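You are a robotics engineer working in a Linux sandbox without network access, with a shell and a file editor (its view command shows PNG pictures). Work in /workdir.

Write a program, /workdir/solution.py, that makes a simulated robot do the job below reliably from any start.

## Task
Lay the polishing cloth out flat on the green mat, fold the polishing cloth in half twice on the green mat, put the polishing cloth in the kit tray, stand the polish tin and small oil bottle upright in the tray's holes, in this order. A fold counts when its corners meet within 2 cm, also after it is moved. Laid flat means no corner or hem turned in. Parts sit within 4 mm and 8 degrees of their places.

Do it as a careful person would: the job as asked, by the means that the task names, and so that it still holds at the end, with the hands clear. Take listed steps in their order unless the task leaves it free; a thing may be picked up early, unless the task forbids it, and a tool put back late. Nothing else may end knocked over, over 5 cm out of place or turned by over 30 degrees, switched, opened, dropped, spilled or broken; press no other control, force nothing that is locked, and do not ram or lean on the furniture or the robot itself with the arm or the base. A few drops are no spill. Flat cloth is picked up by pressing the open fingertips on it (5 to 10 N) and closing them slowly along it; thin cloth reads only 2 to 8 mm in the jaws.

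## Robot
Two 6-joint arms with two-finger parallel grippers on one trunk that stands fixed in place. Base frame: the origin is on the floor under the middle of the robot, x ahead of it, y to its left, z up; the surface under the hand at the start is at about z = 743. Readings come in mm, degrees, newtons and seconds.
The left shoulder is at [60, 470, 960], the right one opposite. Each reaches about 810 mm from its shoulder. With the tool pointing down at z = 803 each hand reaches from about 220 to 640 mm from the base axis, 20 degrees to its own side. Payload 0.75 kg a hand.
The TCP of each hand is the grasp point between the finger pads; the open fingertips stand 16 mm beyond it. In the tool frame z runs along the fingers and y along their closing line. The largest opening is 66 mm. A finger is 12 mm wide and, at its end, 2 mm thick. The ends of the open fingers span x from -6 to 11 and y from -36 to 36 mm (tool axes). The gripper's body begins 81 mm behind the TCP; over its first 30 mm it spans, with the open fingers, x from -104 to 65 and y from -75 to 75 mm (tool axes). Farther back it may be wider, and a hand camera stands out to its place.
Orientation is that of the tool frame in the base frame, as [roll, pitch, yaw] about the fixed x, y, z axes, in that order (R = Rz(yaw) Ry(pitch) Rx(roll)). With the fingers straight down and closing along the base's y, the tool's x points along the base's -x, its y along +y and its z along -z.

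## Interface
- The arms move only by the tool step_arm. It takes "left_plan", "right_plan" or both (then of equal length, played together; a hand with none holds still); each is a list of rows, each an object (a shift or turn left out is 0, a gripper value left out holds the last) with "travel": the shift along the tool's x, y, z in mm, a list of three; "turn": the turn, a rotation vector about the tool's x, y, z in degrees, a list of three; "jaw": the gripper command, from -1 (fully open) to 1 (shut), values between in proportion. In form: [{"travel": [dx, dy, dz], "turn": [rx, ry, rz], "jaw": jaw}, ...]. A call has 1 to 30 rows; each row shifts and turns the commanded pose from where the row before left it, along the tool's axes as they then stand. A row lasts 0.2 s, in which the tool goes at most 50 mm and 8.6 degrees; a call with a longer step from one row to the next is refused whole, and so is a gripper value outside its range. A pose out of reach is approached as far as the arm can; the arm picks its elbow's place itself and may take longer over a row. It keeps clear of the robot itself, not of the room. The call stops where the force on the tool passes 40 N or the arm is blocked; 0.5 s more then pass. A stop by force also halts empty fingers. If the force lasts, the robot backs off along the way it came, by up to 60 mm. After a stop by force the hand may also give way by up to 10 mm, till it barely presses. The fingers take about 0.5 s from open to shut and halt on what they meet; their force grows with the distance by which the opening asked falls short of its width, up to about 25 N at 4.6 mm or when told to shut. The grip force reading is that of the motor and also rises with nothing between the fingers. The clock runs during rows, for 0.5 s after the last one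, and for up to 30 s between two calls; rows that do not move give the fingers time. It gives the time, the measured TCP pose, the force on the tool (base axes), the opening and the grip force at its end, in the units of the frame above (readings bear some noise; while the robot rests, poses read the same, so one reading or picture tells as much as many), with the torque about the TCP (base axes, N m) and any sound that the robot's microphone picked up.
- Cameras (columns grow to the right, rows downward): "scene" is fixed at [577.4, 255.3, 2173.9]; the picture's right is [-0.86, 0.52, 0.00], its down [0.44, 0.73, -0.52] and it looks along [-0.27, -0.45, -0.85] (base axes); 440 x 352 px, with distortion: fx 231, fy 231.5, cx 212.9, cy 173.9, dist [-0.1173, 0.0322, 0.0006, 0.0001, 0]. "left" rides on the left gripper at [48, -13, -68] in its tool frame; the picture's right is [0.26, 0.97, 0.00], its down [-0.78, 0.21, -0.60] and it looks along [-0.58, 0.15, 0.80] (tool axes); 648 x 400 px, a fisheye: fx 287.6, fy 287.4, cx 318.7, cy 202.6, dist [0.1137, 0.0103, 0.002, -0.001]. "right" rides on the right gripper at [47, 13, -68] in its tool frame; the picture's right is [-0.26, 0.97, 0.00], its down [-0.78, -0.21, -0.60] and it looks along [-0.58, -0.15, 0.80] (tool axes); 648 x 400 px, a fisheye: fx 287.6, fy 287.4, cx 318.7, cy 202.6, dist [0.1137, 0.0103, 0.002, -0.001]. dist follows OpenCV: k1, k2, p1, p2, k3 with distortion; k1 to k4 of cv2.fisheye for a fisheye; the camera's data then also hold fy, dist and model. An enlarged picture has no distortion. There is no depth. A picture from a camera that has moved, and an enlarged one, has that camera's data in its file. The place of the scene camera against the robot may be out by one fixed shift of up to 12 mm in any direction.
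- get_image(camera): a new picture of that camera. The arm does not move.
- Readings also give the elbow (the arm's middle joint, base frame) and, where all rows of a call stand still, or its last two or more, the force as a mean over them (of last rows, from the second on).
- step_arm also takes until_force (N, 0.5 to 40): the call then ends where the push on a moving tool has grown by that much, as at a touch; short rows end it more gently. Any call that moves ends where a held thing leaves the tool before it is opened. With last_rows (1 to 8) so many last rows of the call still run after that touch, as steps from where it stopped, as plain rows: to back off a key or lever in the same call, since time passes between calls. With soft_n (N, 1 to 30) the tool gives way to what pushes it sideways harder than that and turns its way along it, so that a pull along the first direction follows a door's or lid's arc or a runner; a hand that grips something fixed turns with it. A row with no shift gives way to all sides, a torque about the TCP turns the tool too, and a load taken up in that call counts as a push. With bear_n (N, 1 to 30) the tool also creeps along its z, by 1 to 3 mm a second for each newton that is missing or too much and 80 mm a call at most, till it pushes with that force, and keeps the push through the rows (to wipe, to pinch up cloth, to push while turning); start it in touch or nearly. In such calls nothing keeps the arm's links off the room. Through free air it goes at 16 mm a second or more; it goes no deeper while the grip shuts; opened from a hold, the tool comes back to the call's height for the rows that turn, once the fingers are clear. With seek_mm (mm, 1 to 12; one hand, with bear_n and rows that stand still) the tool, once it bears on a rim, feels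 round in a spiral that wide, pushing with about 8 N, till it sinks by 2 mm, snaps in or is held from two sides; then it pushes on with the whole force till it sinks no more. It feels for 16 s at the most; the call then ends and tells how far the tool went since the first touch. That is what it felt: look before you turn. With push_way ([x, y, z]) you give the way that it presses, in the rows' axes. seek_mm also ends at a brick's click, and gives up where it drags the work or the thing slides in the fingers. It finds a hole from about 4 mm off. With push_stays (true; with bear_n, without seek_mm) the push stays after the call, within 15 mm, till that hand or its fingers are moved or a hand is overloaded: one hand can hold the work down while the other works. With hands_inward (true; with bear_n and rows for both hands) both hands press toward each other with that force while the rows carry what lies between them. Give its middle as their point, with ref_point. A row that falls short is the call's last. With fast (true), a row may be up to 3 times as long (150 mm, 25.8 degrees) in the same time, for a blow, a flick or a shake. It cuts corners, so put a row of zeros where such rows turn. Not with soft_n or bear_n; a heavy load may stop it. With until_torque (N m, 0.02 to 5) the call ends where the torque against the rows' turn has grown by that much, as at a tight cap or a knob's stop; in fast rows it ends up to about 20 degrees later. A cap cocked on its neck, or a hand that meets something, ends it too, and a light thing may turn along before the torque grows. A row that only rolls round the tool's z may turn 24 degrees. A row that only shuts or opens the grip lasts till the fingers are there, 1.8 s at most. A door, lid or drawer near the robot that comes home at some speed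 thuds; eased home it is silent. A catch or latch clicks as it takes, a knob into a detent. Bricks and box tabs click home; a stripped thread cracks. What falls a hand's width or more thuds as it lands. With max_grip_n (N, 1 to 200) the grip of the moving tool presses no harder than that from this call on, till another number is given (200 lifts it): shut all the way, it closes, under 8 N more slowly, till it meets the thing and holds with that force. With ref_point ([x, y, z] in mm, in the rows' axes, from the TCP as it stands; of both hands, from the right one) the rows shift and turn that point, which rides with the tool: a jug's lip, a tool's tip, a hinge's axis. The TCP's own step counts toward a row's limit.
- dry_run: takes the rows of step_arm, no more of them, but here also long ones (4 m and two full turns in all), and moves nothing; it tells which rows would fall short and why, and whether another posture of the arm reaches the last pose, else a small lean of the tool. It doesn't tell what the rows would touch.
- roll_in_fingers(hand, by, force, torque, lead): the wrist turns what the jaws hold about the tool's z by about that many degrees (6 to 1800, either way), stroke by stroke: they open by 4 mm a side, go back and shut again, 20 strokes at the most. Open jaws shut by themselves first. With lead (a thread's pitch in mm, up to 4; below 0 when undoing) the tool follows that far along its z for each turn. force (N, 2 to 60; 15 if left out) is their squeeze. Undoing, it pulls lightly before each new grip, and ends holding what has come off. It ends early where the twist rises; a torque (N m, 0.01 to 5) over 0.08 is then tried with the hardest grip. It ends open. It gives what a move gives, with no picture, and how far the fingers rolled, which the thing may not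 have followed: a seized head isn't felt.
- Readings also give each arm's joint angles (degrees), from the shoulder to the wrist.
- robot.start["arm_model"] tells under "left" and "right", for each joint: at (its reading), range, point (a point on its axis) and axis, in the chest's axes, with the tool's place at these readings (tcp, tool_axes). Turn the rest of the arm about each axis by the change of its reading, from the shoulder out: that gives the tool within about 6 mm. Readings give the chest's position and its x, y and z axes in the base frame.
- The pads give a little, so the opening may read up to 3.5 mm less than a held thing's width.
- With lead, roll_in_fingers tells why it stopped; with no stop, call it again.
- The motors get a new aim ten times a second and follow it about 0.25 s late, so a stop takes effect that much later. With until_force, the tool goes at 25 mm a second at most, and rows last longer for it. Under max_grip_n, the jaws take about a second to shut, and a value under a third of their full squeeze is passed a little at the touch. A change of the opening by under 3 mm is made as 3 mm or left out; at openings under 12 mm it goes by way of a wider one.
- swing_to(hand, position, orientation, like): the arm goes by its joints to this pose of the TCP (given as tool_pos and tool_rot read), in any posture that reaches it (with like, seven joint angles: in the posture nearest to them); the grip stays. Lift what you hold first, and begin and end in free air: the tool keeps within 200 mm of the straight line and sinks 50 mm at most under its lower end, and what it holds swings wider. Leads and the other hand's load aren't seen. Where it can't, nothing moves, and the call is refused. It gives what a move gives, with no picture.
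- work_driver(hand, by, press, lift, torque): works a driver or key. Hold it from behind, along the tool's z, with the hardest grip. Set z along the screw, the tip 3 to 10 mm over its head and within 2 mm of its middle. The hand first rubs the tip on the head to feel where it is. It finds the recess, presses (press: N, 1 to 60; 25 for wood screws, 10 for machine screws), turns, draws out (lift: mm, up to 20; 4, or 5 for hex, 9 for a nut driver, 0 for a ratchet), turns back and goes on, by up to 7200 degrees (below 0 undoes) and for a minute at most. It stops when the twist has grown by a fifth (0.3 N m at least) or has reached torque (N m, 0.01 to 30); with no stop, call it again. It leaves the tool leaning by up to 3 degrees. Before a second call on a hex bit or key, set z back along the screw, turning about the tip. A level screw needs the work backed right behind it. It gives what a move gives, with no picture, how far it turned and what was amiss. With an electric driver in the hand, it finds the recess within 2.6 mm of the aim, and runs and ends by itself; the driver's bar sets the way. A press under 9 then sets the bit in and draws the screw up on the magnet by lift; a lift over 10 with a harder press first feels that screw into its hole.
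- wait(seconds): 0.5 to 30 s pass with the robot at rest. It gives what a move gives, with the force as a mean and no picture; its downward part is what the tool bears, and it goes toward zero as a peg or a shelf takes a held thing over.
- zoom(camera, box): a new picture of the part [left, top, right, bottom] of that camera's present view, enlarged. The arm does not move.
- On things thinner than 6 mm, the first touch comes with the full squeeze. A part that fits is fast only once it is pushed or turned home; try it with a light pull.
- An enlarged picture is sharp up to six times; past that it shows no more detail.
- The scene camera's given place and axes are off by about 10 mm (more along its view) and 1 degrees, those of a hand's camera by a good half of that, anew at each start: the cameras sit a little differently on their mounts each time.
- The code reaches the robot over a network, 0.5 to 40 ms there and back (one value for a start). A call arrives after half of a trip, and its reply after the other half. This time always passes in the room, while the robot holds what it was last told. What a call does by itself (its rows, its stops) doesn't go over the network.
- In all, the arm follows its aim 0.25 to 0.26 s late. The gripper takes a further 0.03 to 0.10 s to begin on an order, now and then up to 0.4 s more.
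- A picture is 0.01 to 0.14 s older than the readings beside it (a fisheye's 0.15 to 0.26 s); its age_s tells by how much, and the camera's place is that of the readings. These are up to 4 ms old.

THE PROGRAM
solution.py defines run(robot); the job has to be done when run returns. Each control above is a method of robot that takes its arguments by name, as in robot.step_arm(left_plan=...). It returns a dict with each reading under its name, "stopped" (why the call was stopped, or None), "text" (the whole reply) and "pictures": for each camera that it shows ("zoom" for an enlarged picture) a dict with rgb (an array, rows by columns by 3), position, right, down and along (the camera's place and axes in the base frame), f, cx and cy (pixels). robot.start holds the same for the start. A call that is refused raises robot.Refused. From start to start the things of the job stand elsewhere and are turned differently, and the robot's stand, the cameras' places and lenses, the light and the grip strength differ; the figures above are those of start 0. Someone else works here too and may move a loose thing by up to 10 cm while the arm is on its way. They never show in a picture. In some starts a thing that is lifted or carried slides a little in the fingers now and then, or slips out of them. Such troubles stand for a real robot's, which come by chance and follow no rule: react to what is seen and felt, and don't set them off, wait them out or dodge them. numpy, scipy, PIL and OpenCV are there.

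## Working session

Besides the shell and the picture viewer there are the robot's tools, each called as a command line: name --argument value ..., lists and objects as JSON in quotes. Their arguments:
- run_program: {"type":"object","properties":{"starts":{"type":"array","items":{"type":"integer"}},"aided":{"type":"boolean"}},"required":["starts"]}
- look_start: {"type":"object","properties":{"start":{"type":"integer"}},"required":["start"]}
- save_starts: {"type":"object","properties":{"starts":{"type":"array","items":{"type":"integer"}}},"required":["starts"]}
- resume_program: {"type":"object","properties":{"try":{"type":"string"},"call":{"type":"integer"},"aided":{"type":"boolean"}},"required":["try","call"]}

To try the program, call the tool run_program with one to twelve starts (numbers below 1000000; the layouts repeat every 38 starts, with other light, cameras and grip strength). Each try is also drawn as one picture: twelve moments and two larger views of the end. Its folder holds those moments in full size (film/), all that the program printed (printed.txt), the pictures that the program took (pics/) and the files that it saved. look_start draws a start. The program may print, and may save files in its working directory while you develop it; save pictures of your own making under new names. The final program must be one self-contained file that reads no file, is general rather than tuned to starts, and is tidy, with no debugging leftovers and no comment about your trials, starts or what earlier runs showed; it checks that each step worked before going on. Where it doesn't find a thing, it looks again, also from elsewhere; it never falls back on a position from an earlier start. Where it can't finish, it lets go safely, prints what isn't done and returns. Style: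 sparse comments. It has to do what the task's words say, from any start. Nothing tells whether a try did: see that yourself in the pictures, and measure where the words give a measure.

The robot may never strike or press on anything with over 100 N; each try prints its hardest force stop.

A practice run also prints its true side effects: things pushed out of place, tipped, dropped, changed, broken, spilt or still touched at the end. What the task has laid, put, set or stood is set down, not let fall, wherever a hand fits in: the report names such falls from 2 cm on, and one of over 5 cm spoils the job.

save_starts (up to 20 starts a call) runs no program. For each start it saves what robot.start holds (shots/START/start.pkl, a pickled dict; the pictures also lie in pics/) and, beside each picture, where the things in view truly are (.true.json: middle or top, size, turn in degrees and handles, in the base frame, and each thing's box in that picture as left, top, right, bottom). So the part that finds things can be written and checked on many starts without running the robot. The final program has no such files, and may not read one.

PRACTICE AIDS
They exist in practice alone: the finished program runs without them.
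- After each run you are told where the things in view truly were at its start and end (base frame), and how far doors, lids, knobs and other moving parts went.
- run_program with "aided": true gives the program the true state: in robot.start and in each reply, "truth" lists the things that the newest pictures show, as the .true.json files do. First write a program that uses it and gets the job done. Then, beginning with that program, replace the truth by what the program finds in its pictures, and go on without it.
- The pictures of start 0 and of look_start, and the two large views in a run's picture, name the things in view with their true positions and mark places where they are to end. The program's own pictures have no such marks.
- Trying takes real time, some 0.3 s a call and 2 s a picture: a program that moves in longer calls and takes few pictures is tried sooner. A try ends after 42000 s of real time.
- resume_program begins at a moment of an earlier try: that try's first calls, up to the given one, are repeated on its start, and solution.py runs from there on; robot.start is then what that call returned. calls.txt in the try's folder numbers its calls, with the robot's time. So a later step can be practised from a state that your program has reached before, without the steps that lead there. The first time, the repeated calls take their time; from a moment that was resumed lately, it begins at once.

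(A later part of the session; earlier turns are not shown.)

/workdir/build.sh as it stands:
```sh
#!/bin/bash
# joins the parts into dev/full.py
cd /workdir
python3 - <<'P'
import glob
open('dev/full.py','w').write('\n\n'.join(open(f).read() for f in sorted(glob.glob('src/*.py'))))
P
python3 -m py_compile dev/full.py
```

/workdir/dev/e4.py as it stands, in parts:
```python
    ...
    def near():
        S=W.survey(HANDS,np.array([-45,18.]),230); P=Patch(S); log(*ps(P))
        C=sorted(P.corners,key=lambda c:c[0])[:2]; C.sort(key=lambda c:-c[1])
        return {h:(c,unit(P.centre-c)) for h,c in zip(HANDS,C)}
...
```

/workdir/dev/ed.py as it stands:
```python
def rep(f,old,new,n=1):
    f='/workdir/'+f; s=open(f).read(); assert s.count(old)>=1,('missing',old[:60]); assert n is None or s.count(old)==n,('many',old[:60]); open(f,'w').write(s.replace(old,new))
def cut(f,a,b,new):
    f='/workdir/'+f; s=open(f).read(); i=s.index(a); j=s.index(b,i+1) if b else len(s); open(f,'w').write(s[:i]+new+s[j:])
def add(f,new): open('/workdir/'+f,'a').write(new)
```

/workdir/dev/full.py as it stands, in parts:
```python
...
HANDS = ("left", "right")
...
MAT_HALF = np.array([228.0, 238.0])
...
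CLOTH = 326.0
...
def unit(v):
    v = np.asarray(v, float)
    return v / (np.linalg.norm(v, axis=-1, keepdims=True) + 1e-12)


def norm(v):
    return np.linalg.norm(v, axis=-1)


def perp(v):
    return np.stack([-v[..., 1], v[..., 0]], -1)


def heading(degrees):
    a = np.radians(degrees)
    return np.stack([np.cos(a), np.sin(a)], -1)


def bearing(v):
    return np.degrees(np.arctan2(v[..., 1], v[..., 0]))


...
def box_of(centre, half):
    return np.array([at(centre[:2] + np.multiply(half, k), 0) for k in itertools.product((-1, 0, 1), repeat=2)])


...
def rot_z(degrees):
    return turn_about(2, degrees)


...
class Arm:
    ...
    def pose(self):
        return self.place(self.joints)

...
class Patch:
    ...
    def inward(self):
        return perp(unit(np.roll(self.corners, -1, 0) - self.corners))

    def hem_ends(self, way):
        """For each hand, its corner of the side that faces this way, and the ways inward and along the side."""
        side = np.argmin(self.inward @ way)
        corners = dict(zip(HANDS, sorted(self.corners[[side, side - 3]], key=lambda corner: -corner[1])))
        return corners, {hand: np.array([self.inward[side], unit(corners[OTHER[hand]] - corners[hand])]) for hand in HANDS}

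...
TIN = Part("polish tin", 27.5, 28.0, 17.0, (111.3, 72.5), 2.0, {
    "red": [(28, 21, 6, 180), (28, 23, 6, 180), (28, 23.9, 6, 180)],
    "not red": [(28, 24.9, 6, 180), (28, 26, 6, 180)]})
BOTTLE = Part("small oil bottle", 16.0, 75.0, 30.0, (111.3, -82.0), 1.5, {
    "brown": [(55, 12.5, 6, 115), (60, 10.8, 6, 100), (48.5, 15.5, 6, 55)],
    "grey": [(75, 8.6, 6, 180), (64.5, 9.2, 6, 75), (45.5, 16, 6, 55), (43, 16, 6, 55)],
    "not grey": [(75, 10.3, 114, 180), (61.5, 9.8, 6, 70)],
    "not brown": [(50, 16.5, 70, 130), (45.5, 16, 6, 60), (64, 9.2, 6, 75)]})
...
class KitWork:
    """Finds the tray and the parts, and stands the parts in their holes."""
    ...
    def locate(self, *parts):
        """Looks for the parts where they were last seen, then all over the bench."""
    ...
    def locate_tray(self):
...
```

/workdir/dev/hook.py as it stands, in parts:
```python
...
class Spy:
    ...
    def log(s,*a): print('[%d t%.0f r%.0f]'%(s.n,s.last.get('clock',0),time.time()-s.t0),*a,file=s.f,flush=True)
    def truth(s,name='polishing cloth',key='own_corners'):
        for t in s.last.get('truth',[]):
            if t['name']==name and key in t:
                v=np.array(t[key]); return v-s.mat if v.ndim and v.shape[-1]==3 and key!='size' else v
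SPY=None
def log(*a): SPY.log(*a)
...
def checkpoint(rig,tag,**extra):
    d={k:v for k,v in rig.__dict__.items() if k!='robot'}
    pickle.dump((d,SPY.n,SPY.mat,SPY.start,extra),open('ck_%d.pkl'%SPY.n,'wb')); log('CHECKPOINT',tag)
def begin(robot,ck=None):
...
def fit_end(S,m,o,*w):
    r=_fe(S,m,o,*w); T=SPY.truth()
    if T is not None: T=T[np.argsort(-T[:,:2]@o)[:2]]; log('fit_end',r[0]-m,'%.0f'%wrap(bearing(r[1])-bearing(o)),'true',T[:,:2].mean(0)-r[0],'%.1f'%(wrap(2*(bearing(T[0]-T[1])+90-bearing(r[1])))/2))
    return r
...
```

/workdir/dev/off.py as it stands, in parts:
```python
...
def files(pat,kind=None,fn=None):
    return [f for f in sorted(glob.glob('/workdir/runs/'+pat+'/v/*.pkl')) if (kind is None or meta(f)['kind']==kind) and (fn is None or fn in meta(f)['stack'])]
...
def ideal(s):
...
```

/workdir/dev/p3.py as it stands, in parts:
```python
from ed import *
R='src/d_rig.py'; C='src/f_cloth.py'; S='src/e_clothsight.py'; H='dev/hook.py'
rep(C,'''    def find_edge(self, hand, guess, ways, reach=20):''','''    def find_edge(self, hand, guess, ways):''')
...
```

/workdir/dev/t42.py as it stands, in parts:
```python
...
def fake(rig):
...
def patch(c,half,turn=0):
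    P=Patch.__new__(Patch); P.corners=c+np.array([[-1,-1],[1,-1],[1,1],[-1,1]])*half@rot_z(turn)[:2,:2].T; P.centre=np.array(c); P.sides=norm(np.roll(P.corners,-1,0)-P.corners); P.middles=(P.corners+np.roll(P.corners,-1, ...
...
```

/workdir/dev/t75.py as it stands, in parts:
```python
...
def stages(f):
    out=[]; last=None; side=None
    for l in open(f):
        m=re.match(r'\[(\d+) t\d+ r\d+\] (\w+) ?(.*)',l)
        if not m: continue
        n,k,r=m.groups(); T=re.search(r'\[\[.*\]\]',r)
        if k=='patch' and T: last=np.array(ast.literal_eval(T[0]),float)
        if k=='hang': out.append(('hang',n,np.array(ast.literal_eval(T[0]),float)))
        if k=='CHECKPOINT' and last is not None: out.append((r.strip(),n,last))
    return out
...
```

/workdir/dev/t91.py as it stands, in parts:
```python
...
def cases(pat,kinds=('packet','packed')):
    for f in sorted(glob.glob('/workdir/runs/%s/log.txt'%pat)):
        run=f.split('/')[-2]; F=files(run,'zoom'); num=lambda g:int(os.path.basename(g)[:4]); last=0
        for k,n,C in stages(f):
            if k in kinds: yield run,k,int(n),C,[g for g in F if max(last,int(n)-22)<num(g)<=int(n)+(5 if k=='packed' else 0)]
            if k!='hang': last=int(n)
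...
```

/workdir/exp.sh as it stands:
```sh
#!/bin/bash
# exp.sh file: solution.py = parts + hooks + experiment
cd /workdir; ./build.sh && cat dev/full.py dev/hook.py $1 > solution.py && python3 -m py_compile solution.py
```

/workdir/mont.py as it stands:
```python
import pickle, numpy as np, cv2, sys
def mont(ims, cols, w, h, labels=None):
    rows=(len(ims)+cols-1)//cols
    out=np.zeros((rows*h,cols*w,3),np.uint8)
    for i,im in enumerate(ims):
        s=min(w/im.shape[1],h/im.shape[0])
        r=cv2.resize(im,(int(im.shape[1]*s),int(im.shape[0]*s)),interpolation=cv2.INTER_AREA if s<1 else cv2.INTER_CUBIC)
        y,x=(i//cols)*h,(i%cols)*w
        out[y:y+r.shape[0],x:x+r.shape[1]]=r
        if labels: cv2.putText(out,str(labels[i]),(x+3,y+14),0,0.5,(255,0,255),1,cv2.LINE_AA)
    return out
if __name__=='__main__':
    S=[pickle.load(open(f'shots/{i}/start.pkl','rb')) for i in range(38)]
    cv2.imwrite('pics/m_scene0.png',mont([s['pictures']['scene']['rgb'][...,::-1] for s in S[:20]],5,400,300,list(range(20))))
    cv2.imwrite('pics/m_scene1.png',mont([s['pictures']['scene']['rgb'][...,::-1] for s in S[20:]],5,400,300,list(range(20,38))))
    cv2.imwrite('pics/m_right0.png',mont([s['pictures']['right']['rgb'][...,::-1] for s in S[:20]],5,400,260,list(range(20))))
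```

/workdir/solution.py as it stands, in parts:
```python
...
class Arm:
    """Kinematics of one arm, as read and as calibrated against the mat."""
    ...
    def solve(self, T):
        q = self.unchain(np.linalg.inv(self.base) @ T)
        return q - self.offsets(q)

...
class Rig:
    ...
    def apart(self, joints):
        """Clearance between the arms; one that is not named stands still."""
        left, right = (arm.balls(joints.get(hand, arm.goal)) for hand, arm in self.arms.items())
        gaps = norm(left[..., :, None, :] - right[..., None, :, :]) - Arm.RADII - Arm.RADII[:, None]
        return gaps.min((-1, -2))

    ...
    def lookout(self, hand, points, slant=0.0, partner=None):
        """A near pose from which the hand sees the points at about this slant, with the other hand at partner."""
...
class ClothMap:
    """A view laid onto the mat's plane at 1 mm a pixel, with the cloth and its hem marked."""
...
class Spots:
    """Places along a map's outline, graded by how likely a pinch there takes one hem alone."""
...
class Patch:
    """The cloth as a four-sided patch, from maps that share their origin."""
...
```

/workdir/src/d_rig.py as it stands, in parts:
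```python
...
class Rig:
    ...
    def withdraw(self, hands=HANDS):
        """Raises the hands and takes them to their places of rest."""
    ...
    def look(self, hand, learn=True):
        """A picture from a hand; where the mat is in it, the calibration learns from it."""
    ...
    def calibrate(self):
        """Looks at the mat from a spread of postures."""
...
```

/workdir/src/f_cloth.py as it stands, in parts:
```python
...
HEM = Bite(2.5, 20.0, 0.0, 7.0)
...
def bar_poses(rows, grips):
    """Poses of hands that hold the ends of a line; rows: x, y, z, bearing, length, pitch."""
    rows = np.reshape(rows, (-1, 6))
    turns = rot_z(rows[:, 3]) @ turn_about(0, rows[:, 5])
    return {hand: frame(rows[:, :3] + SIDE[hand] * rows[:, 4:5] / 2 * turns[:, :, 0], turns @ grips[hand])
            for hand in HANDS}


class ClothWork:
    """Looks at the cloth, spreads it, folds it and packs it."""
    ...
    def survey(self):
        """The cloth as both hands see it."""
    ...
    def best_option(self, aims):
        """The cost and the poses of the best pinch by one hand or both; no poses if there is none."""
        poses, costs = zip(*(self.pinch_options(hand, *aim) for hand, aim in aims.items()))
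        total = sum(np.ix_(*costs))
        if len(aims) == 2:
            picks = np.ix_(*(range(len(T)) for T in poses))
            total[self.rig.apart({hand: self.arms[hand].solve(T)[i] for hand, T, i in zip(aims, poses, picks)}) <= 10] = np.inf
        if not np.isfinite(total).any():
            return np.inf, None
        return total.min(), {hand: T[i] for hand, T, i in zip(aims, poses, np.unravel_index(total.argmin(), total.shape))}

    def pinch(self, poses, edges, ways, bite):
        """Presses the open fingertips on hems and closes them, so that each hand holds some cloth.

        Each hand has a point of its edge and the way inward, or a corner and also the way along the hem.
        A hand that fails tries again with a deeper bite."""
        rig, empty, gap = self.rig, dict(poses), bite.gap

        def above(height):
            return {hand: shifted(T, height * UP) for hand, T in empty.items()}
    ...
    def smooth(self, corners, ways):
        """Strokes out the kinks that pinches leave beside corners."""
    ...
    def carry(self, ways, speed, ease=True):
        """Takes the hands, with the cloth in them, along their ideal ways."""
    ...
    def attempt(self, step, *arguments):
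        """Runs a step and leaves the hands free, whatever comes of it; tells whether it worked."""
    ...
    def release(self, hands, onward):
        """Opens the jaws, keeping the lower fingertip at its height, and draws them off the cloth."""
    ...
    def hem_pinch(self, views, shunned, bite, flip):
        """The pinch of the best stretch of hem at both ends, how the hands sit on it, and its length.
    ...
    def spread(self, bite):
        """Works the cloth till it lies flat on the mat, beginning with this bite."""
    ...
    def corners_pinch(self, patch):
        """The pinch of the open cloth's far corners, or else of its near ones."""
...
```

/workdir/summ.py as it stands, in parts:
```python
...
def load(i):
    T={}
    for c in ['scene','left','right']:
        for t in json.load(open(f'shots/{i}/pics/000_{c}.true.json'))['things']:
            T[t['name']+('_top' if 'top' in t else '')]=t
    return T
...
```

run_program --starts '[25,37,13,3,9,32,17,22,26,11,5,36]' --aided true

```text
start 25: the program ran to its end; ended at 2113 s after 1203 calls; force stops 0; side effects: none; picture: runs/106_start25/film.png
truly, at the start (base frame, mm): polishing cloth middle [459.0, 85.0, 756.0], its own corners [[372.0, 138.0, 744.0], [453.0, 63.0, 744.0], [587.0, 59.0, 749.0], [372.0, 69.0, 744.0]], 25% lying open; green mat top [493.0, 81.0, 743.0], turned -90.0 degrees; kit tray top [414.0, -304.0, 745.0], turned -90.0 degrees; polish tin middle [329.0, 388.0, 754.0], turned 165.0 degrees; small oil bottle middle [512.0, 371.0, 777.0], turned 117.0 degrees
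truly, at the end (base frame, mm): polishing cloth middle [431.0, 38.0, 748.0], its own corners [[458.0, -67.0, 744.0], [479.0, -63.0, 752.0], [494.0, -60.0, 751.0], [475.0, -62.0, 748.0]], 27% lying open; green mat top [493.0, 81.0, 743.0], turned -90.0 degrees; kit tray top [414.0, -306.0, 745.0], turned -89.0 degrees; polish tin middle [329.0, 388.0, 754.0], turned 165.0 degrees; small oil bottle middle [512.0, 371.0, 777.0], turned 117.0 degrees; kit tray middle [453.0, -306.0, 755.0], turned -89.0 degrees; teal dowel middle [402.0, -649.0, 783.0], turned -90.0 degrees; teal dowel middle [440.0, -649.0, 783.0], turned -90.0 degrees; teal dowel middle [478.0, -649.0, 783.0], turned -90.0 degrees; teal dowel middle [516.0, -649.0, 783.0], turned -90.0 degrees; dowel holder middle [478.0, -649.0, 751.0], turned -90.0 degrees; teal dowel middle [554.0, -649.0, 783.0], turned -90.0 degrees

start 37: the program ran to its end; ended at 1861 s after 1106 calls; force stops 0; side effects: none; picture: runs/106_start37/film.png
truly, at the start (base frame, mm): polishing cloth middle [438.0, -98.0, 761.0], its own corners [[413.0, -5.0, 744.0], [465.0, -107.0, 744.0], [529.0, -173.0, 744.0], [341.0, -104.0, 744.0]], 25% lying open; green mat top [443.0, -19.0, 743.0], turned -90.0 degrees; kit tray top [364.0, -404.0, 745.0], turned -90.0 degrees; polish tin middle [418.0, 273.0, 754.0], turned -32.0 degrees; small oil bottle middle [529.0, 269.0, 777.0], turned 78.0 degrees; kit tray middle [403.0, -404.0, 755.0], turned -90.0 degrees
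truly, at the end (base frame, mm): polishing cloth middle [442.0, -56.0, 746.0], its own corners [[363.0, -225.0, 746.0], [382.0, -218.0, 745.0], [370.0, 109.0, 744.0], [343.0, 93.0, 753.0]], 53% lying open; green mat top [443.0, -19.0, 743.0], turned -90.0 degrees; kit tray top [364.0, -404.0, 745.0], turned -90.0 degrees; polish tin middle [418.0, 273.0, 754.0], turned -32.0 degrees; small oil bottle middle [529.0, 269.0, 777.0], turned 78.0 degrees; kit tray middle [403.0, -404.0, 755.0], turned -90.0 degrees; four-slot shelf middle [433.0, 680.0, 746.0], turned -90.0 degrees; teal dowel middle [352.0, -749.0, 783.0], turned -90.0 degrees; teal dowel middle [390.0, -749.0, 783.0], turned -90.0 degrees; three-slot shelf middle [523.0, 680.0, 746.0], turned -90.0 degrees; teal dowel middle [428.0, -749.0, 783.0], turned -90.0 degrees; teal dowel middle [466.0, -749.0, 783.0], turned -90.0 degrees

start 13: the program ran to its end; ended at 1462 s after 986 calls; force stops 0; side effects: none; picture: runs/106_start13/film.png
truly, at the start (base frame, mm): polishing cloth middle [407.0, -146.0, 760.0], its own corners [[326.0, -82.0, 744.0], [421.0, -142.0, 744.0], [540.0, -179.0, 744.0], [332.0, -149.0, 744.0]], 22% lying open; green mat top [393.0, -69.0, 743.0], turned -90.0 degrees; kit tray top [314.0, -454.0, 745.0], turned -90.0 degrees; polish tin middle [275.0, 218.0, 754.0], turned -99.0 degrees; small oil bottle middle [470.0, 242.0, 777.0], turned -6.0 degrees; kit tray middle [353.0, -454.0, 755.0], turned -90.0 degrees; teak offcut middle [768.0, -429.0, 751.0], turned -102.0 degrees
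truly, at the end (base frame, mm): polishing cloth middle [415.0, -54.0, 747.0], its own corners [[328.0, 101.0, 744.0], [359.0, 113.0, 746.0], [338.0, -209.0, 745.0], [317.0, -208.0, 749.0]], 51% lying open; green mat top [393.0, -69.0, 743.0], turned -90.0 degrees; kit tray top [314.0, -454.0, 745.0], turned -90.0 degrees; polish tin middle [275.0, 218.0, 754.0], turned -99.0 degrees; small oil bottle middle [470.0, 242.0, 777.0], turned -6.0 degrees; kit tray middle [353.0, -454.0, 755.0], turned -90.0 degrees; four-slot shelf middle [383.0, 630.0, 746.0], turned -90.0 degrees; sample fob middle [554.0, 570.0, 760.0], turned -90.0 degrees; three-slot shelf middle [473.0, 630.0, 746.0], turned -90.0 degrees; yellow sample disc middle [602.0, 581.0, 773.0], turned -90.0 degrees; sample fob middle [554.0, 617.0, 760.0], turned -90.0 degrees; red sample disc middle [602.0, 639.0, 773.0], turned -90.0 degrees; sample holder middle [578.0, 640.0, 748.0], turned -90.0 degrees
Trying again: the cloth slipped, or an arm was stopped

start 3: the program ran to its end; ended at 1073 s after 720 calls; force stops 1, the hardest at 56 N; side effects: none; picture: runs/106_start3/film.png
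truly, at the start (base frame, mm): polishing cloth middle [380.0, 110.0, 761.0], its own corners [[317.0, 189.0, 744.0], [388.0, 115.0, 744.0], [488.0, 10.0, 744.0], [319.0, 130.0, 748.0]], 21% lying open; green mat top [443.0, 131.0, 743.0], turned -90.0 degrees; kit tray top [364.0, -254.0, 745.0], turned -90.0 degrees; polish tin middle [497.0, 422.0, 754.0], turned 90.0 degrees; small oil bottle middle [262.0, 423.0, 777.0], turned -114.0 degrees; kit tray middle [403.0, -254.0, 755.0], turned -90.0 degrees
truly, at the end (base frame, mm): polishing cloth middle [409.0, 85.0, 745.0], its own corners [[351.0, 256.0, 746.0], [354.0, 258.0, 753.0], [309.0, -61.0, 753.0], [309.0, -66.0, 746.0]], 51% lying open; green mat top [443.0, 131.0, 743.0], turned -90.0 degrees; kit tray top [364.0, -254.0, 745.0], turned -90.0 degrees; polish tin middle [497.0, 422.0, 754.0], turned 90.0 degrees; small oil bottle middle [262.0, 423.0, 777.0], turned -114.0 degrees; kit tray middle [403.0, -254.0, 755.0], turned -90.0 degrees; teal dowel middle [352.0, -599.0, 783.0], turned -90.0 degrees; teal dowel middle [390.0, -599.0, 783.0], turned -90.0 degrees; teal dowel middle [428.0, -599.0, 783.0], turned -90.0 degrees; teal dowel middle [466.0, -599.0, 783.0], turned -90.0 degrees; dowel holder middle [428.0, -599.0, 751.0], turned -90.0 degrees; teal dowel middle [504.0, -599.0, 783.0], turned -90.0 degrees
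Trying again: an arm was stopped on its way
Trying again: the middle of the folded cloth is out of reach

start 9: the program did not end by itself; ended at 512 s after 309 calls; force stops 0; side effects: none; picture: runs/106_start9/film.png
truly, at the start (base frame, mm): polishing cloth middle [453.0, 56.0, 759.0], its own corners [[372.0, 121.0, 744.0], [456.0, 43.0, 744.0], [599.0, 23.0, 753.0], [383.0, 73.0, 768.0]], 25% lying open; green mat top [443.0, 31.0, 743.0], turned -90.0 degrees; kit tray top [364.0, -354.0, 745.0], turned -90.0 degrees; polish tin middle [422.0, 354.0, 754.0], turned -35.0 degrees; small oil bottle middle [260.0, 338.0, 777.0], turned 52.0 degrees; kit tray middle [403.0, -354.0, 755.0], turned -90.0 degrees
truly, at the end (base frame, mm): polishing cloth middle [399.0, 40.0, 745.0], its own corners [[320.0, 208.0, 749.0], [306.0, -113.0, 744.0], [327.0, -127.0, 746.0], [330.0, 202.0, 745.0]], 52% lying open; green mat top [443.0, 31.0, 743.0], turned -90.0 degrees; kit tray top [364.0, -354.0, 745.0], turned -90.0 degrees; polish tin middle [422.0, 354.0, 754.0], turned -35.0 degrees; small oil bottle middle [260.0, 338.0, 777.0], turned 52.0 degrees; kit tray middle [403.0, -354.0, 755.0], turned -90.0 degrees

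start 32: the program did not end by itself; ended at 281 s after 192 calls; force stops 0; side effects: none; picture: runs/106_start32/film.png
truly, at the start (base frame, mm): polishing cloth middle [403.0, -99.0, 760.0], its own corners [[343.0, -1.0, 744.0], [404.0, -106.0, 744.0], [512.0, -203.0, 744.0], [332.0, -82.0, 746.0]], 25% lying open; green mat top [443.0, -69.0, 743.0], turned -90.0 degrees; kit tray top [364.0, -454.0, 745.0], turned -90.0 degrees; polish tin middle [337.0, 232.0, 754.0], turned 9.0 degrees; small oil bottle middle [486.0, 226.0, 777.0], turned -149.0 degrees; kit tray middle [403.0, -454.0, 755.0], turned -90.0 degrees
truly, at the end (base frame, mm): polishing cloth middle [408.0, -40.0, 746.0], its own corners [[341.0, 111.0, 745.0], [314.0, -175.0, 768.0], [311.0, -189.0, 744.0], [363.0, 129.0, 745.0]], 51% lying open; green mat top [443.0, -69.0, 743.0], turned -90.0 degrees; kit tray top [364.0, -454.0, 745.0], turned -90.0 degrees; polish tin middle [337.0, 232.0, 754.0], turned 9.0 degrees; small oil bottle middle [486.0, 226.0, 777.0], turned -149.0 degrees; kit tray middle [403.0, -454.0, 755.0], turned -90.0 degrees

start 17: the program ran to its end; ended at 1100 s after 640 calls; force stops 0; side effects: none; picture: runs/106_start17/film.png
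truly, at the start (base frame, mm): polishing cloth middle [359.0, 29.0, 757.0], its own corners [[271.0, 90.0, 744.0], [368.0, 48.0, 744.0], [486.0, -24.0, 744.0], [282.0, -4.0, 744.0]], 27% lying open; green mat top [393.0, 81.0, 743.0], turned -90.0 degrees; kit tray top [314.0, -304.0, 745.0], turned -90.0 degrees; polish tin middle [233.0, 395.0, 754.0], turned 146.0 degrees; small oil bottle middle [429.0, 389.0, 777.0], turned -173.0 degrees; kit tray middle [353.0, -304.0, 755.0], turned -90.0 degrees
truly, at the end (base frame, mm): polishing cloth middle [422.0, 36.0, 747.0], its own corners [[361.0, 196.0, 750.0], [384.0, -114.0, 750.0], [341.0, -123.0, 747.0], [363.0, 200.0, 749.0]], 46% lying open; green mat top [393.0, 81.0, 743.0], turned -90.0 degrees; kit tray top [314.0, -304.0, 745.0], turned -90.0 degrees; polish tin middle [233.0, 395.0, 754.0], turned 146.0 degrees; small oil bottle middle [429.0, 389.0, 777.0], turned -173.0 degrees; kit tray middle [353.0, -304.0, 755.0], turned -90.0 degrees; teal dowel middle [340.0, -649.0, 783.0], turned -90.0 degrees; teal dowel middle [378.0, -649.0, 783.0], turned -90.0 degrees; teal dowel middle [302.0, -649.0, 783.0], turned -90.0 degrees; teal dowel middle [416.0, -649.0, 783.0], turned -90.0 degrees; teal dowel middle [454.0, -649.0, 783.0], turned -90.0 degrees; dowel holder middle [378.0, -649.0, 751.0], turned -90.0 degrees
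Trying again: the cloth's other end was not seen

start 22: the program ran to its end; ended at 1419 s after 942 calls; force stops 0; side effects: none; picture: runs/106_start22/film.png
truly, at the start (base frame, mm): polishing cloth middle [381.0, -76.0, 761.0], its own corners [[345.0, 15.0, 744.0], [372.0, -71.0, 744.0], [430.0, -204.0, 744.0], [334.0, -20.0, 747.0]], 23% lying open; green mat top [393.0, -19.0, 743.0], turned -90.0 degrees; kit tray top [314.0, -404.0, 745.0], turned -90.0 degrees; polish tin middle [327.0, 305.0, 754.0], turned 53.0 degrees; small oil bottle middle [455.0, 292.0, 777.0], turned -142.0 degrees; kit tray middle [353.0, -404.0, 755.0], turned -90.0 degrees
truly, at the end (base frame, mm): polishing cloth middle [429.0, -39.0, 746.0], its own corners [[363.0, 127.0, 744.0], [356.0, -198.0, 744.0], [339.0, -201.0, 745.0], [350.0, 120.0, 759.0]], 52% lying open; green mat top [393.0, -19.0, 743.0], turned -90.0 degrees; kit tray top [314.0, -404.0, 745.0], turned -90.0 degrees; polish tin middle [327.0, 305.0, 754.0], turned 53.0 degrees; small oil bottle middle [455.0, 292.0, 777.0], turned -142.0 degrees; kit tray middle [353.0, -404.0, 755.0], turned -90.0 degrees; four-slot shelf middle [383.0, 680.0, 746.0], turned -90.0 degrees; three-slot shelf middle [473.0, 680.0, 746.0], turned -90.0 degrees; teal dowel middle [340.0, -749.0, 783.0], turned -90.0 degrees; teal dowel middle [378.0, -749.0, 783.0], turned -90.0 degrees; teal dowel middle [302.0, -749.0, 783.0], turned -90.0 degrees; teal dowel middle [416.0, -749.0, 783.0], turned -90.0 degrees; teal dowel middle [454.0, -749.0, 783.0], turned -90.0 degrees; dowel holder middle [378.0, -749.0, 751.0], turned -90.0 degrees

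start 26: the program ran to its end; ended at 1225 s after 828 calls; force stops 1, the hardest at 40 N; side effects: none; picture: runs/106_start26/film.png
truly, at the start (base frame, mm): polishing cloth middle [347.0, 136.0, 759.0], its own corners [[265.0, 191.0, 744.0], [342.0, 139.0, 744.0], [487.0, 90.0, 744.0], [275.0, 114.0, 744.0]], 27% lying open; green mat top [393.0, 131.0, 743.0], turned -90.0 degrees; kit tray top [314.0, -254.0, 745.0], turned -90.0 degrees; polish tin middle [280.0, 436.0, 754.0], turned 155.0 degrees; small oil bottle middle [506.0, 416.0, 777.0], turned 86.0 degrees; kit tray middle [353.0, -254.0, 755.0], turned -90.0 degrees
truly, at the end (base frame, mm): polishing cloth middle [350.0, -247.0, 749.0], its own corners [[431.0, -192.0, 768.0], [432.0, -182.0, 748.0], [432.0, -169.0, 746.0], [431.0, -172.0, 757.0]], 26% lying open; green mat top [393.0, 131.0, 743.0], turned -90.0 degrees; kit tray top [322.0, -246.0, 745.0], turned -91.0 degrees; polish tin middle [280.0, 436.0, 754.0], turned 155.0 degrees; small oil bottle middle [506.0, 416.0, 777.0], turned 86.0 degrees; kit tray middle [361.0, -247.0, 755.0], turned -91.0 degrees; teal dowel middle [340.0, -599.0, 783.0], turned -90.0 degrees; teal dowel middle [378.0, -599.0, 783.0], turned -90.0 degrees; teal dowel middle [302.0, -599.0, 783.0], turned -90.0 degrees; teal dowel middle [416.0, -599.0, 783.0], turned -90.0 degrees; teal dowel middle [454.0, -599.0, 783.0], turned -90.0 degrees; dowel holder middle [378.0, -599.0, 751.0], turned -90.0 degrees
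Trying again: the middle of the folded cloth is out of reach

start 11: the program did not end by itself; ended at 975 s after 586 calls; force stops 0; side effects: none; picture: runs/106_start11/film.png
truly, at the start (base frame, mm): polishing cloth middle [401.0, -46.0, 757.0], its own corners [[327.0, 48.0, 744.0], [412.0, -49.0, 744.0], [512.0, -138.0, 744.0], [331.0, -57.0, 744.0]], 27% lying open; green mat top [393.0, 31.0, 743.0], turned -90.0 degrees; kit tray top [314.0, -354.0, 745.0], turned -90.0 degrees; polish tin middle [355.0, 324.0, 754.0], turned 81.0 degrees; small oil bottle middle [434.0, 327.0, 777.0], turned 94.0 degrees; kit tray middle [353.0, -354.0, 755.0], turned -90.0 degrees
truly, at the end (base frame, mm): polishing cloth middle [418.0, 51.0, 745.0], its own corners [[332.0, 207.0, 746.0], [360.0, -118.0, 747.0], [343.0, -114.0, 745.0], [325.0, 205.0, 746.0]], 51% lying open; green mat top [393.0, 31.0, 743.0], turned -90.0 degrees; kit tray top [314.0, -354.0, 745.0], turned -90.0 degrees; polish tin middle [355.0, 324.0, 754.0], turned 81.0 degrees; small oil bottle middle [434.0, 327.0, 777.0], turned 94.0 degrees; kit tray middle [353.0, -354.0, 755.0], turned -90.0 degrees

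start 5: the program ran to its end; ended at 1295 s after 759 calls; force stops 0; side effects: none; picture: runs/106_start5/film.png
truly, at the start (base frame, mm): polishing cloth middle [582.0, -43.0, 759.0], its own corners [[525.0, 72.0, 744.0], [584.0, -44.0, 744.0], [669.0, -143.0, 744.0], [479.0, -66.0, 744.0]], 30% lying open; green mat top [493.0, -19.0, 743.0], turned -90.0 degrees; kit tray top [414.0, -404.0, 745.0], turned -90.0 degrees; polish tin middle [427.0, 292.0, 754.0], turned 145.0 degrees; small oil bottle middle [528.0, 276.0, 777.0], turned 164.0 degrees; kit tray middle [453.0, -404.0, 755.0], turned -90.0 degrees
truly, at the end (base frame, mm): polishing cloth middle [378.0, -65.0, 746.0], its own corners [[288.0, 94.0, 747.0], [308.0, 99.0, 747.0], [310.0, -228.0, 745.0], [290.0, -224.0, 759.0]], 52% lying open; green mat top [493.0, -19.0, 743.0], turned -90.0 degrees; kit tray top [414.0, -404.0, 745.0], turned -90.0 degrees; polish tin middle [427.0, 292.0, 754.0], turned 145.0 degrees; small oil bottle middle [528.0, 276.0, 777.0], turned 164.0 degrees; kit tray middle [453.0, -404.0, 755.0], turned -90.0 degrees; four-slot shelf middle [483.0, 680.0, 746.0], turned -90.0 degrees; teal dowel middle [402.0, -749.0, 783.0], turned -90.0 degrees; teal dowel middle [440.0, -749.0, 783.0], turned -90.0 degrees

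start 36: the program ran to its end; ended at 1838 s after 1217 calls; force stops 0; side effects: none; picture: runs/106_start36/film.png
truly, at the start (base frame, mm): polishing cloth middle [432.0, -11.0, 757.0], its own corners [[372.0, 84.0, 744.0], [427.0, -8.0, 744.0], [559.0, -87.0, 744.0], [331.0, -57.0, 744.0]], 29% lying open; green mat top [443.0, 81.0, 743.0], turned -90.0 degrees; kit tray top [364.0, -304.0, 745.0], turned -90.0 degrees; polish tin middle [431.0, 389.0, 754.0], turned -118.0 degrees; small oil bottle middle [548.0, 349.0, 777.0], turned 47.0 degrees; kit tray middle [403.0, -304.0, 755.0], turned -90.0 degrees
truly, at the end (base frame, mm): polishing cloth middle [471.0, 67.0, 750.0], its own corners [[512.0, 35.0, 745.0], [551.0, 23.0, 746.0], [537.0, 22.0, 744.0], [496.0, 5.0, 752.0]], 26% lying open; green mat top [443.0, 81.0, 743.0], turned -90.0 degrees; kit tray top [364.0, -304.0, 745.0], turned -90.0 degrees; polish tin middle [431.0, 389.0, 754.0], turned -118.0 degrees; small oil bottle middle [548.0, 349.0, 777.0], turned 47.0 degrees; kit tray middle [403.0, -304.0, 755.0], turned -90.0 degrees; teal dowel middle [352.0, -649.0, 783.0], turned -90.0 degrees; teal dowel middle [390.0, -649.0, 783.0], turned -90.0 degrees; teal dowel middle [428.0, -649.0, 783.0], turned -90.0 degrees; teal dowel middle [466.0, -649.0, 783.0], turned -90.0 degrees; dowel holder middle [428.0, -649.0, 751.0], turned -90.0 degrees; teal dowel middle [504.0, -649.0, 783.0], turned -90.0 degrees
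```

```bash
cd /workdir; for s in 9 32 11; do tail -2 runs/106_start$s/log.txt | cut -c1-200; tail -3 runs/106_start$s/printed.txt | cut -c1-300; tail -2 runs/106_start$s/calls.txt | cut -c1-200; ls runs/106_start$s | tr '\n' ' '; echo; done; free -m; df -h /workdir /tmp | cat; cat /sys/fs/cgroup/memory.max /sys/fs/cgroup/memory.peak /sys/fs/cgroup/memory.events 2>/dev/null; dmesg 2>/dev/null | tail -5
```

```text
[307 t507 r1523] jaws [('l', array([-1.1,  0.2,  1.2]), array([-3.,  3., 13.]), 9.9, 0.1), ('r', array([1.4, 0.3, 1.9]), array([-0., -0., 10.]), 10.1, 0.0)]
[309 t512 r1543] stroke None
308 510.7 s step_arm
309 512.2 s step_arm
calls.txt ck_187.pkl ck_303.pkl film film.png log.txt pics printed.txt send.pkl solution.py v 
[190 t276 r575] jaws [('l', array([ 0.5, -0.7,  1.1]), array([-4.,  4., 10.]), 9.2, 0.3), ('r', array([ 0.7, -1.7,  1.4]), array([-1., -3., 13.]), 9.6, 0.0)]
[192 t281 r595] stroke None
191 279.7 s step_arm
192 281.0 s step_arm
calls.txt ck_134.pkl film film.png log.txt pics printed.txt send.pkl solution.py v 
[584 t970 r2386] jaws [('l', array([-3.5,  0.4,  0.4]), array([-2.,  3., 12.]), 10.2, 0.1), ('r', array([-2.1, -2.3,  0.3]), array([-4., -5., 13.]), 9.6, 0.0)]
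[586 t975 r2409] stroke None
585 973.8 s step_arm
586 975.4 s step_arm
calls.txt ck_194.pkl ck_288.pkl ck_324.pkl ck_486.pkl ck_580.pkl film film.png log.txt pics printed.txt send.pkl solution.py v 
               total        used        free      shared  buff/cache   available
Mem:            3984         395        2642          13        1215        3589
Swap:              0           0           0
Filesystem      Size  Used Avail Use% Mounted on
/dev/vda        252G   34G   48G  42% /
/dev/vda        252G   34G   48G  42% /
```

```bash
cd /workdir/dev && cat > t95.py <<'E'
# fold 1: shorts and the top corners' offsets (onward, outward, z), raw and smoothed
from off import *
import re,ast
for f in sorted(glob.glob('/workdir/runs/%s/log.txt'%sys.argv[1])):
    run=f.split('/')[-2]; o=[]
    for l in open(f):
        m=re.match(r'\[(\d+) t\d+ r\d+\] (\w+) ?(.*)',l)
        if not m: continue
        n,k,r=m.groups(); T=re.search(r'\[\[.*\]\]',r)
        if k=='patch' and T: C=np.array(ast.literal_eval(T[0]),float)
        if k=='CHECKPOINT' and r=='flat':
            if o: print(*o)
            far=np.argsort(C[:,0])[2:]; near=np.argsort(C[:,0])[:2]; far=far[np.argsort(-C[far,1])]; near=near[np.argsort(-C[near,1])]
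            o=['%s/%s'%(run[9:],n),'k%.0f'%(norm(C[far[0]]-C[near[1]])-norm(C[far[1]]-C[near[0]]))]
        if k=='variant': o.append('v'+r.replace(' ','/'))
        if k=='shorts': o.append('None' if r=='None' else '%.0f'%float(r))
        if k=='CHECKPOINT' and r in('raw','strip'):
            u=unit((C[near[0]]-C[near[1]])[:2]); d=C[far]-C[near]; o.append('| '+' ; '.join('%3.0f %3.0f %2.0f'%(x[:2]@perp(u),x[:2]@u*s,x[2]) for x,s in zip(d,(1,-1))))
    print(*o)
E
python3 t95.py '106*'
```

```text
11/194 k-10 v10/42 -2 -10 -4 -10 -8 -16 -8 -14 |  21 -13  7 ;  15  -7  3 |  20 -11  1 ;  23  -1  0 |  19 -11  1 ;  20   0  0
11/486 k-7 v35/42 -7 -15 11 -9 1 -12 2 -13 |  -0 -10 18 ;  17  -6 -3 |   6  -4  5 ;  18  -6 -2
13/220 k-4 v35/28 -12 -6 -10 -4 -8 -1 -10 -3 |   3  -9  6 ;  -3  -1  5 |   8  -9  3 ;   2   0  4
13/655 k-0 v10/42 1 -3 |  -9 -20 23 ;   5   1 11 |  12  -8 15 ;   6   3  2 |  13  -8 14 ;   5   3  2
13/849 k1 v35/42 -15 4 -8 9 -12 3 -16 -3 |  27 -19  3 ;  17  -5 14 |  29 -15 -2 ;  21  -2  6 |  30 -14 -2 ;  21   0  4
17/115 k-1 v35/42 -6 6 -4 2 |   5   2  7 ;  14 -14 21 |  12   1  0 ;  21  -8  8 |  13   2  0 ;  22  -7  6
17/336 k-1 v10/28 10 2 6 0 1 -6 1 -6 |   2 -16 18 ;   1  -7 20 |  18  -7 11 ;  19  -2  8 |  18  -6 12 ;  18   1  8
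17/585 k-4 v35/28 -9 13 -13 13 -11 8 None 7
22/196 k-1 v10/28 -1 -8 0 -4 |  -7 -14 13 ;   3   1  4 |  12 -15 11 ;   6   5  4 |  17 -13  9 ;   5   5  4
22/427 k2 v35/28 -17 2 -15 3 -16 3 -17 -0 |  14  -4  2 ;   4 -14 20 |  16  -3  1 ;  14  -7 13 |  17  -3  2 ;  15  -7 12
22/809 k-7 v10/42 -12 -11 -13 -12 -13 -10 -14 -12 |   1 -13 20 ;  17  -1  1 |  13  -8 15 ;  17   3  1 |  13  -7 15 ;  17   3  1
25/205 k-2 v35/28 -1 -14 0 -12 1 -9 13 -5 | -29  -9 11 ; -11 -12 33 |  -1 -11 19 ;  17  -6  1 |   9  -4 14 ;  18  -5  1
25/494 k-1 v10/42 2 -5 1 -4 | -36 -10  7 ;   2  -6 24 |   1  -8 24 ;  16  -1 -1 |  12  -2 14 ;  16   1 -1
25/1044 k3 v35/42 6 9 3 9 2 2 |  -0  -3 13 ;   2  -4  6 |   2  -1  9 ;   2  -4  4
26/121 k-5 v35/28 4 -0 |  -7  -6 14 ;  -2   3  0 |   1  -5 10 ;  -2   4  0
26/312 k3 v10/42 -16 -12 -12 -13 -13 -14 -12 -13 |   9   3  6 ;  25 -12  6 |  11   4  2 ;  26  -9 -1 |  13   5  0 ;  25  -9 -1
26/615 k-6 v35/42 -6 -9 -4 1 |  -1  -8  0 ;  -2  -3  3 |   4  -6 -1 ;   0  -0  2
3/208 k1 v35/28 -15 -4 -13 -8 -18 -9 -18 -9 |  21  -5  6 ;  -1  -3 15 |  23  -4  1 ;   6  -1 12 |  23  -3  2 ;   8  -1 10
3/403 k-1 v10/42 2 28 -19 -2 3 5 | -32  -3 21 ; -25  -8 12 |  20  -1  5 ;  20  -8 11 |  22   2  2 ;  25  -3  4
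3/634 k-6 v35/42 4 5 4 4 |  -4   3  8 ;  -3 -10  7 |  -3   2  7 ;   1  -5  7
32/134 k3 v35/42 -3 6 -2 8 -3 3 |   9 -25 16 ; -37 -13 13
36/180 k1 v35/42 -3 -6 -6 -10 -3 -4 |   2 -10 10 ;   5  -7  3 |   6  -7  7 ;   6  -6  4
36/592 k-2 v10/28 -10 1 -12 0 -12 0 -4 4 |   1  -3 17 ;  -0   2  4 |  11  -6  5 ;   2   1  2 |  10  -5  5 ;   4   1  2
36/1034 k-9 v35/28 12 1 8 -10 -2 -20 -1 -16 | -23 -13 17 ;   1  -9 14 |   5  -9 15 ;  14  -3  1 |   9  -6 13 ;  16  -2  1
37/222 k3 v10/42 7 -6 3 -9 4 -7 -2 -12 | -26 -12  3 ; -23   5 19 |  13 -14 17 ;  10   5  1 |  23  -9 11 ;  12   8  0
37/462 k5 v35/42 -10 1 -1 6 2 6 -8 2 |   2 -18  2 ; -21 -19 -2 |   7 -13  3 ; -18 -12 -2 |   9 -10  2 ; -15  -8 -1
37/960 k-6 v10/28 -5 -12 -10 -8 -9 -9 -12 -13 |   9 -20 13 ;  13  -6  8 |  27 -16 10 ;  19   5  0 |  28 -15  9 ;  19   6  1
5/180 k2 v35/42 -7 -11 -10 -8 -6 -5 | -30 -19 17 ;   2  -0  6 |  13 -14 17 ;   5   4  1 |  16 -11 10 ;   5   6  1
5/390 k2 v10/28 3 -8 5 -6 -2 -8 -0 -8 |  12 -15 16 ;  11  -2  9 |  25  -8  8 ;  13   1  6 |  24  -8  8 ;  14   3  3
5/612 k-6 v35/28 -2 19 -7 10 8 5 10 4 | -16  -8 19 ; -21  -7  8 |  20  -8  1 ;   8 -12 19 |  20  -5  0 ;  20  -4 14
9/187 k5 v10/28 14 1 2 -12 -0 -13 -1 4 |   9   0  4 ;  11 -12 -2 |  11   5  4 ;  22 -14 -2
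```

```bash
cd /workdir/dev && sed -n '/def fold_over/,/def fold_hanging/p;/^    ARC/p' ../runs/095_start13/solution.py | head -50; python3 - <<'E'
from ed import *
F='src/f_cloth.py'
cut(F,'        total = sum(np.ix_(*costs))','    def pinch(self','''        total = sum(np.ix_(*costs))
        picks = np.unravel_index(np.argsort(total, None)[:3000], total.shape)
        ok = np.ones(len(picks[0]), bool)
        if len(aims) == 2:
            ok = self.rig.apart({hand: self.arms[hand].solve(T)[i] for hand, T, i in zip(aims, poses, picks)}) > 10
        if not ok.any():
            return np.inf, None
        best = tuple(i[np.argmax(ok)] for i in picks)
        return total[best], {hand: T[i] for hand, T, i in zip(aims, poses, best)}

''')
E
cd .. && ./build.sh; cd dev; cat > t96.py <<'E'
from t42 import *
import tracemalloc,resource
rig=ideal(9); W=ClothWork(fake(rig)); print(len(Arm.RADII),resource.getrusage(0).ru_maxrss//1024); tracemalloc.start()
def m(n,f): tracemalloc.reset_peak(); t=time.time(); r=f(); print(n,tracemalloc.get_traced_memory()[1]>>20,tracemalloc.get_traced_memory()[0]>>20,'%.1fs'%(time.time()-t)); return r
m('opt',lambda:W.corners_pinch(patch(W.place,[163,163],0)))
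m('look',lambda:rig.lookout('left',W.extent))
G=files('106_start9','zoom','survey')[-4:-2]; V=m('view',lambda:[load(g) for g in G]); print(V[0].rgb.shape)
S=m('map',lambda:[ClothMap(v) for v in V]); P=m('patch',lambda:Patch(S)); m('spots',lambda:W.hem_pinch([Spots(*S)],[],HEM,False))
E
python3 t96.py
```

```text
    ARC = [(153, 232), (162, 162), (135, 135), (90, 92), (50, 50), (24, 26), (12, 9)]
    def fold_over(self, patch):
        """Takes two corners and lays them on the other two."""
        poses, corners, ways = self.corners_pinch(patch)
        if not self.pinch(poses, corners, ways, HEM):
            return False
        first, sense = self.bar, np.sign(ways["left"][0, 0])
        grips = {hand: rot_z(-first[3]) @ T[:3, :3] for hand, T in poses.items()}
        aside = sense * (first[:2] - np.mean(list(corners.values()), 0)) @ heading(first[3]) + sense * self.side * self.LEAD
        onward = sense * heading(0)
        end = np.clip(self.rig.front - [28, 30 * self.side], [97, 175] - MAT_HALF, MAT_HALF - [97, 175]) + CLOTH / 4 * onward

        def fold(arc, pitch, *pace):
            rows = [(*end + aside * perp(onward) - short * onward, z, bearing(sense * perp(onward)), first[4] - 1, sense * pitch)
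                    for short, z in arc]
            return self.carry(bar_poses(rows, grips), *pace)

        if not fold(self.ARC[:1], 0, 100):
            return False
        width = patch.sides[np.argmin(patch.inward @ onward)]
        end, onward = fit_end([ClothMap(self.rig.look(hand), end) for hand in HANDS], end, onward, width)
        if not fold(self.ARC[1:-1], 10, 90):
            return False
        self.rig.trim(HANDS)
        if not fold(self.ARC[-1:], 10, 40, False):
            return False
        self.release(HANDS, 0.4 * onward)
        ways = {hand: np.array([-onward, -sense * SIDE[hand] * perp(onward)]) for hand in HANDS}
        self.smooth({hand: end - width / 2 * ways[hand][1] for hand in HANDS}, ways)
        self.extent = box_of(end - CLOTH / 4 * onward, [CLOTH / 4 + 20, CLOTH / 2 + 20])
        return True

    def fold_hanging(self, patch):
14 99
opt 15 0 0.0s
look 21 0 0.0s
view 39 19 0.1s
(648, 648, 3)
map 85 41 0.2s
patch 47 41 0.0s
spots 80 41 0.1s
```

```bash
cd /workdir/dev && cat > e33.py <<'E'
def study(self,patch,ds):
    rig=self.rig; T=SPY.truth(); far=np.argsort(T[:,0])[2:]; near=np.argsort(T[:,0])[:2]; far=far[np.argsort(-T[far,1])]; near=near[np.argsort(-T[near,1])]
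    poses,corners,ways=self.corners_pinch(patch); self.pinch(poses,corners,ways,HEM)
    first,sense=self.bar,np.sign(ways["left"][0,0]); grips={hand:rot_z(-first[3])@T[:3,:3] for hand,T in poses.items()}
    aside=sense*((first[:2]-np.mean(list(corners.values()),0))@heading(first[3])); width=patch.sides[np.argmin(sense*patch.inward[:,0])]
    middle=np.clip(rig.front+[5,-42*self.side],[110,175]-MAT_HALF,MAT_HALF-[110,175]); planned=middle+[sense*CLOTH/4,0],sense*heading(0)
    def fold(end,onward,arc,*pace):
        self.carry(bar_poses([(*end+aside*perp(onward)-short*onward,z,bearing(sense*perp(onward)),first[4]+1,sense*10*(z<200)) for short,z in arc],grips),*pace)
    def rec(tag,d,look=False):
        if look: [rig.look(h) for h in HANDS]
        else: SPY.get_image(camera='scene')
        T=SPY.truth(); log('REC',repr((tag,d,T[near].tolist(),T[far].tolist(),[a.pose[:3,3].round(1).tolist() for a in rig.arms.values()],end.round(1).tolist(),round(float(bearing(onward)),1))))
    for k,d in enumerate(ds):
        fold(*planned,[(153,232)],100); end,onward=fit_end([ClothMap(rig.look(h),middle) for h in HANDS],*planned,width); rec('up',d)
        fold(end,onward,[(162+d,162-d),(135+d,135-d),(90+2*d,92)],90); rec('mid',d,True)
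        fold(end,onward,[(50+1.5*d,50),(24+d,26),(10,11)],70); rec('down',d)
        if k==len(ds)-1: break
        fold(end,onward,[(-20,12)],50,False); rec('taut',d,True)
        fold(end,onward,[(-2,34)],50,False); rec('back',d,True)
        fold(end,onward,[(135,150)],120)
    self.release(HANDS,0.1*onward); rec('free',d); self.extent=box_of(end-(CLOTH/4-5)*onward,[CLOTH/4+20,CLOTH/2+20])
    P=self.survey(); self.smooth(*P.hem_ends(onward)); self.rig.withdraw(); rec('smooth',d)
@guarded
def run(robot):
    global SNAP
    SNAP=False
    rig=begin(robot); rig.calibrate(); K=KitWork(rig); K.locate(TIN,BOTTLE); K.locate_tray(); W=ClothWork(rig); W.TRIES=6
    r=int(robot.start['left_tool_pos'][0]*10)
    P=W.spread(HEM); checkpoint(rig,'flat',P=P)
    W.attempt(study,W,P,[[12,6,0,-7,6,12,3],[0,0,7,7,-7,0,3]][r%2])
E
cd .. && ./exp.sh dev/e33.py; (for i in $(seq 300); do free -m | awk 'NR==2{print $3}'; sleep 5; done > /tmp/mem.txt 2>&1 &)
```

```text
(no output)
```

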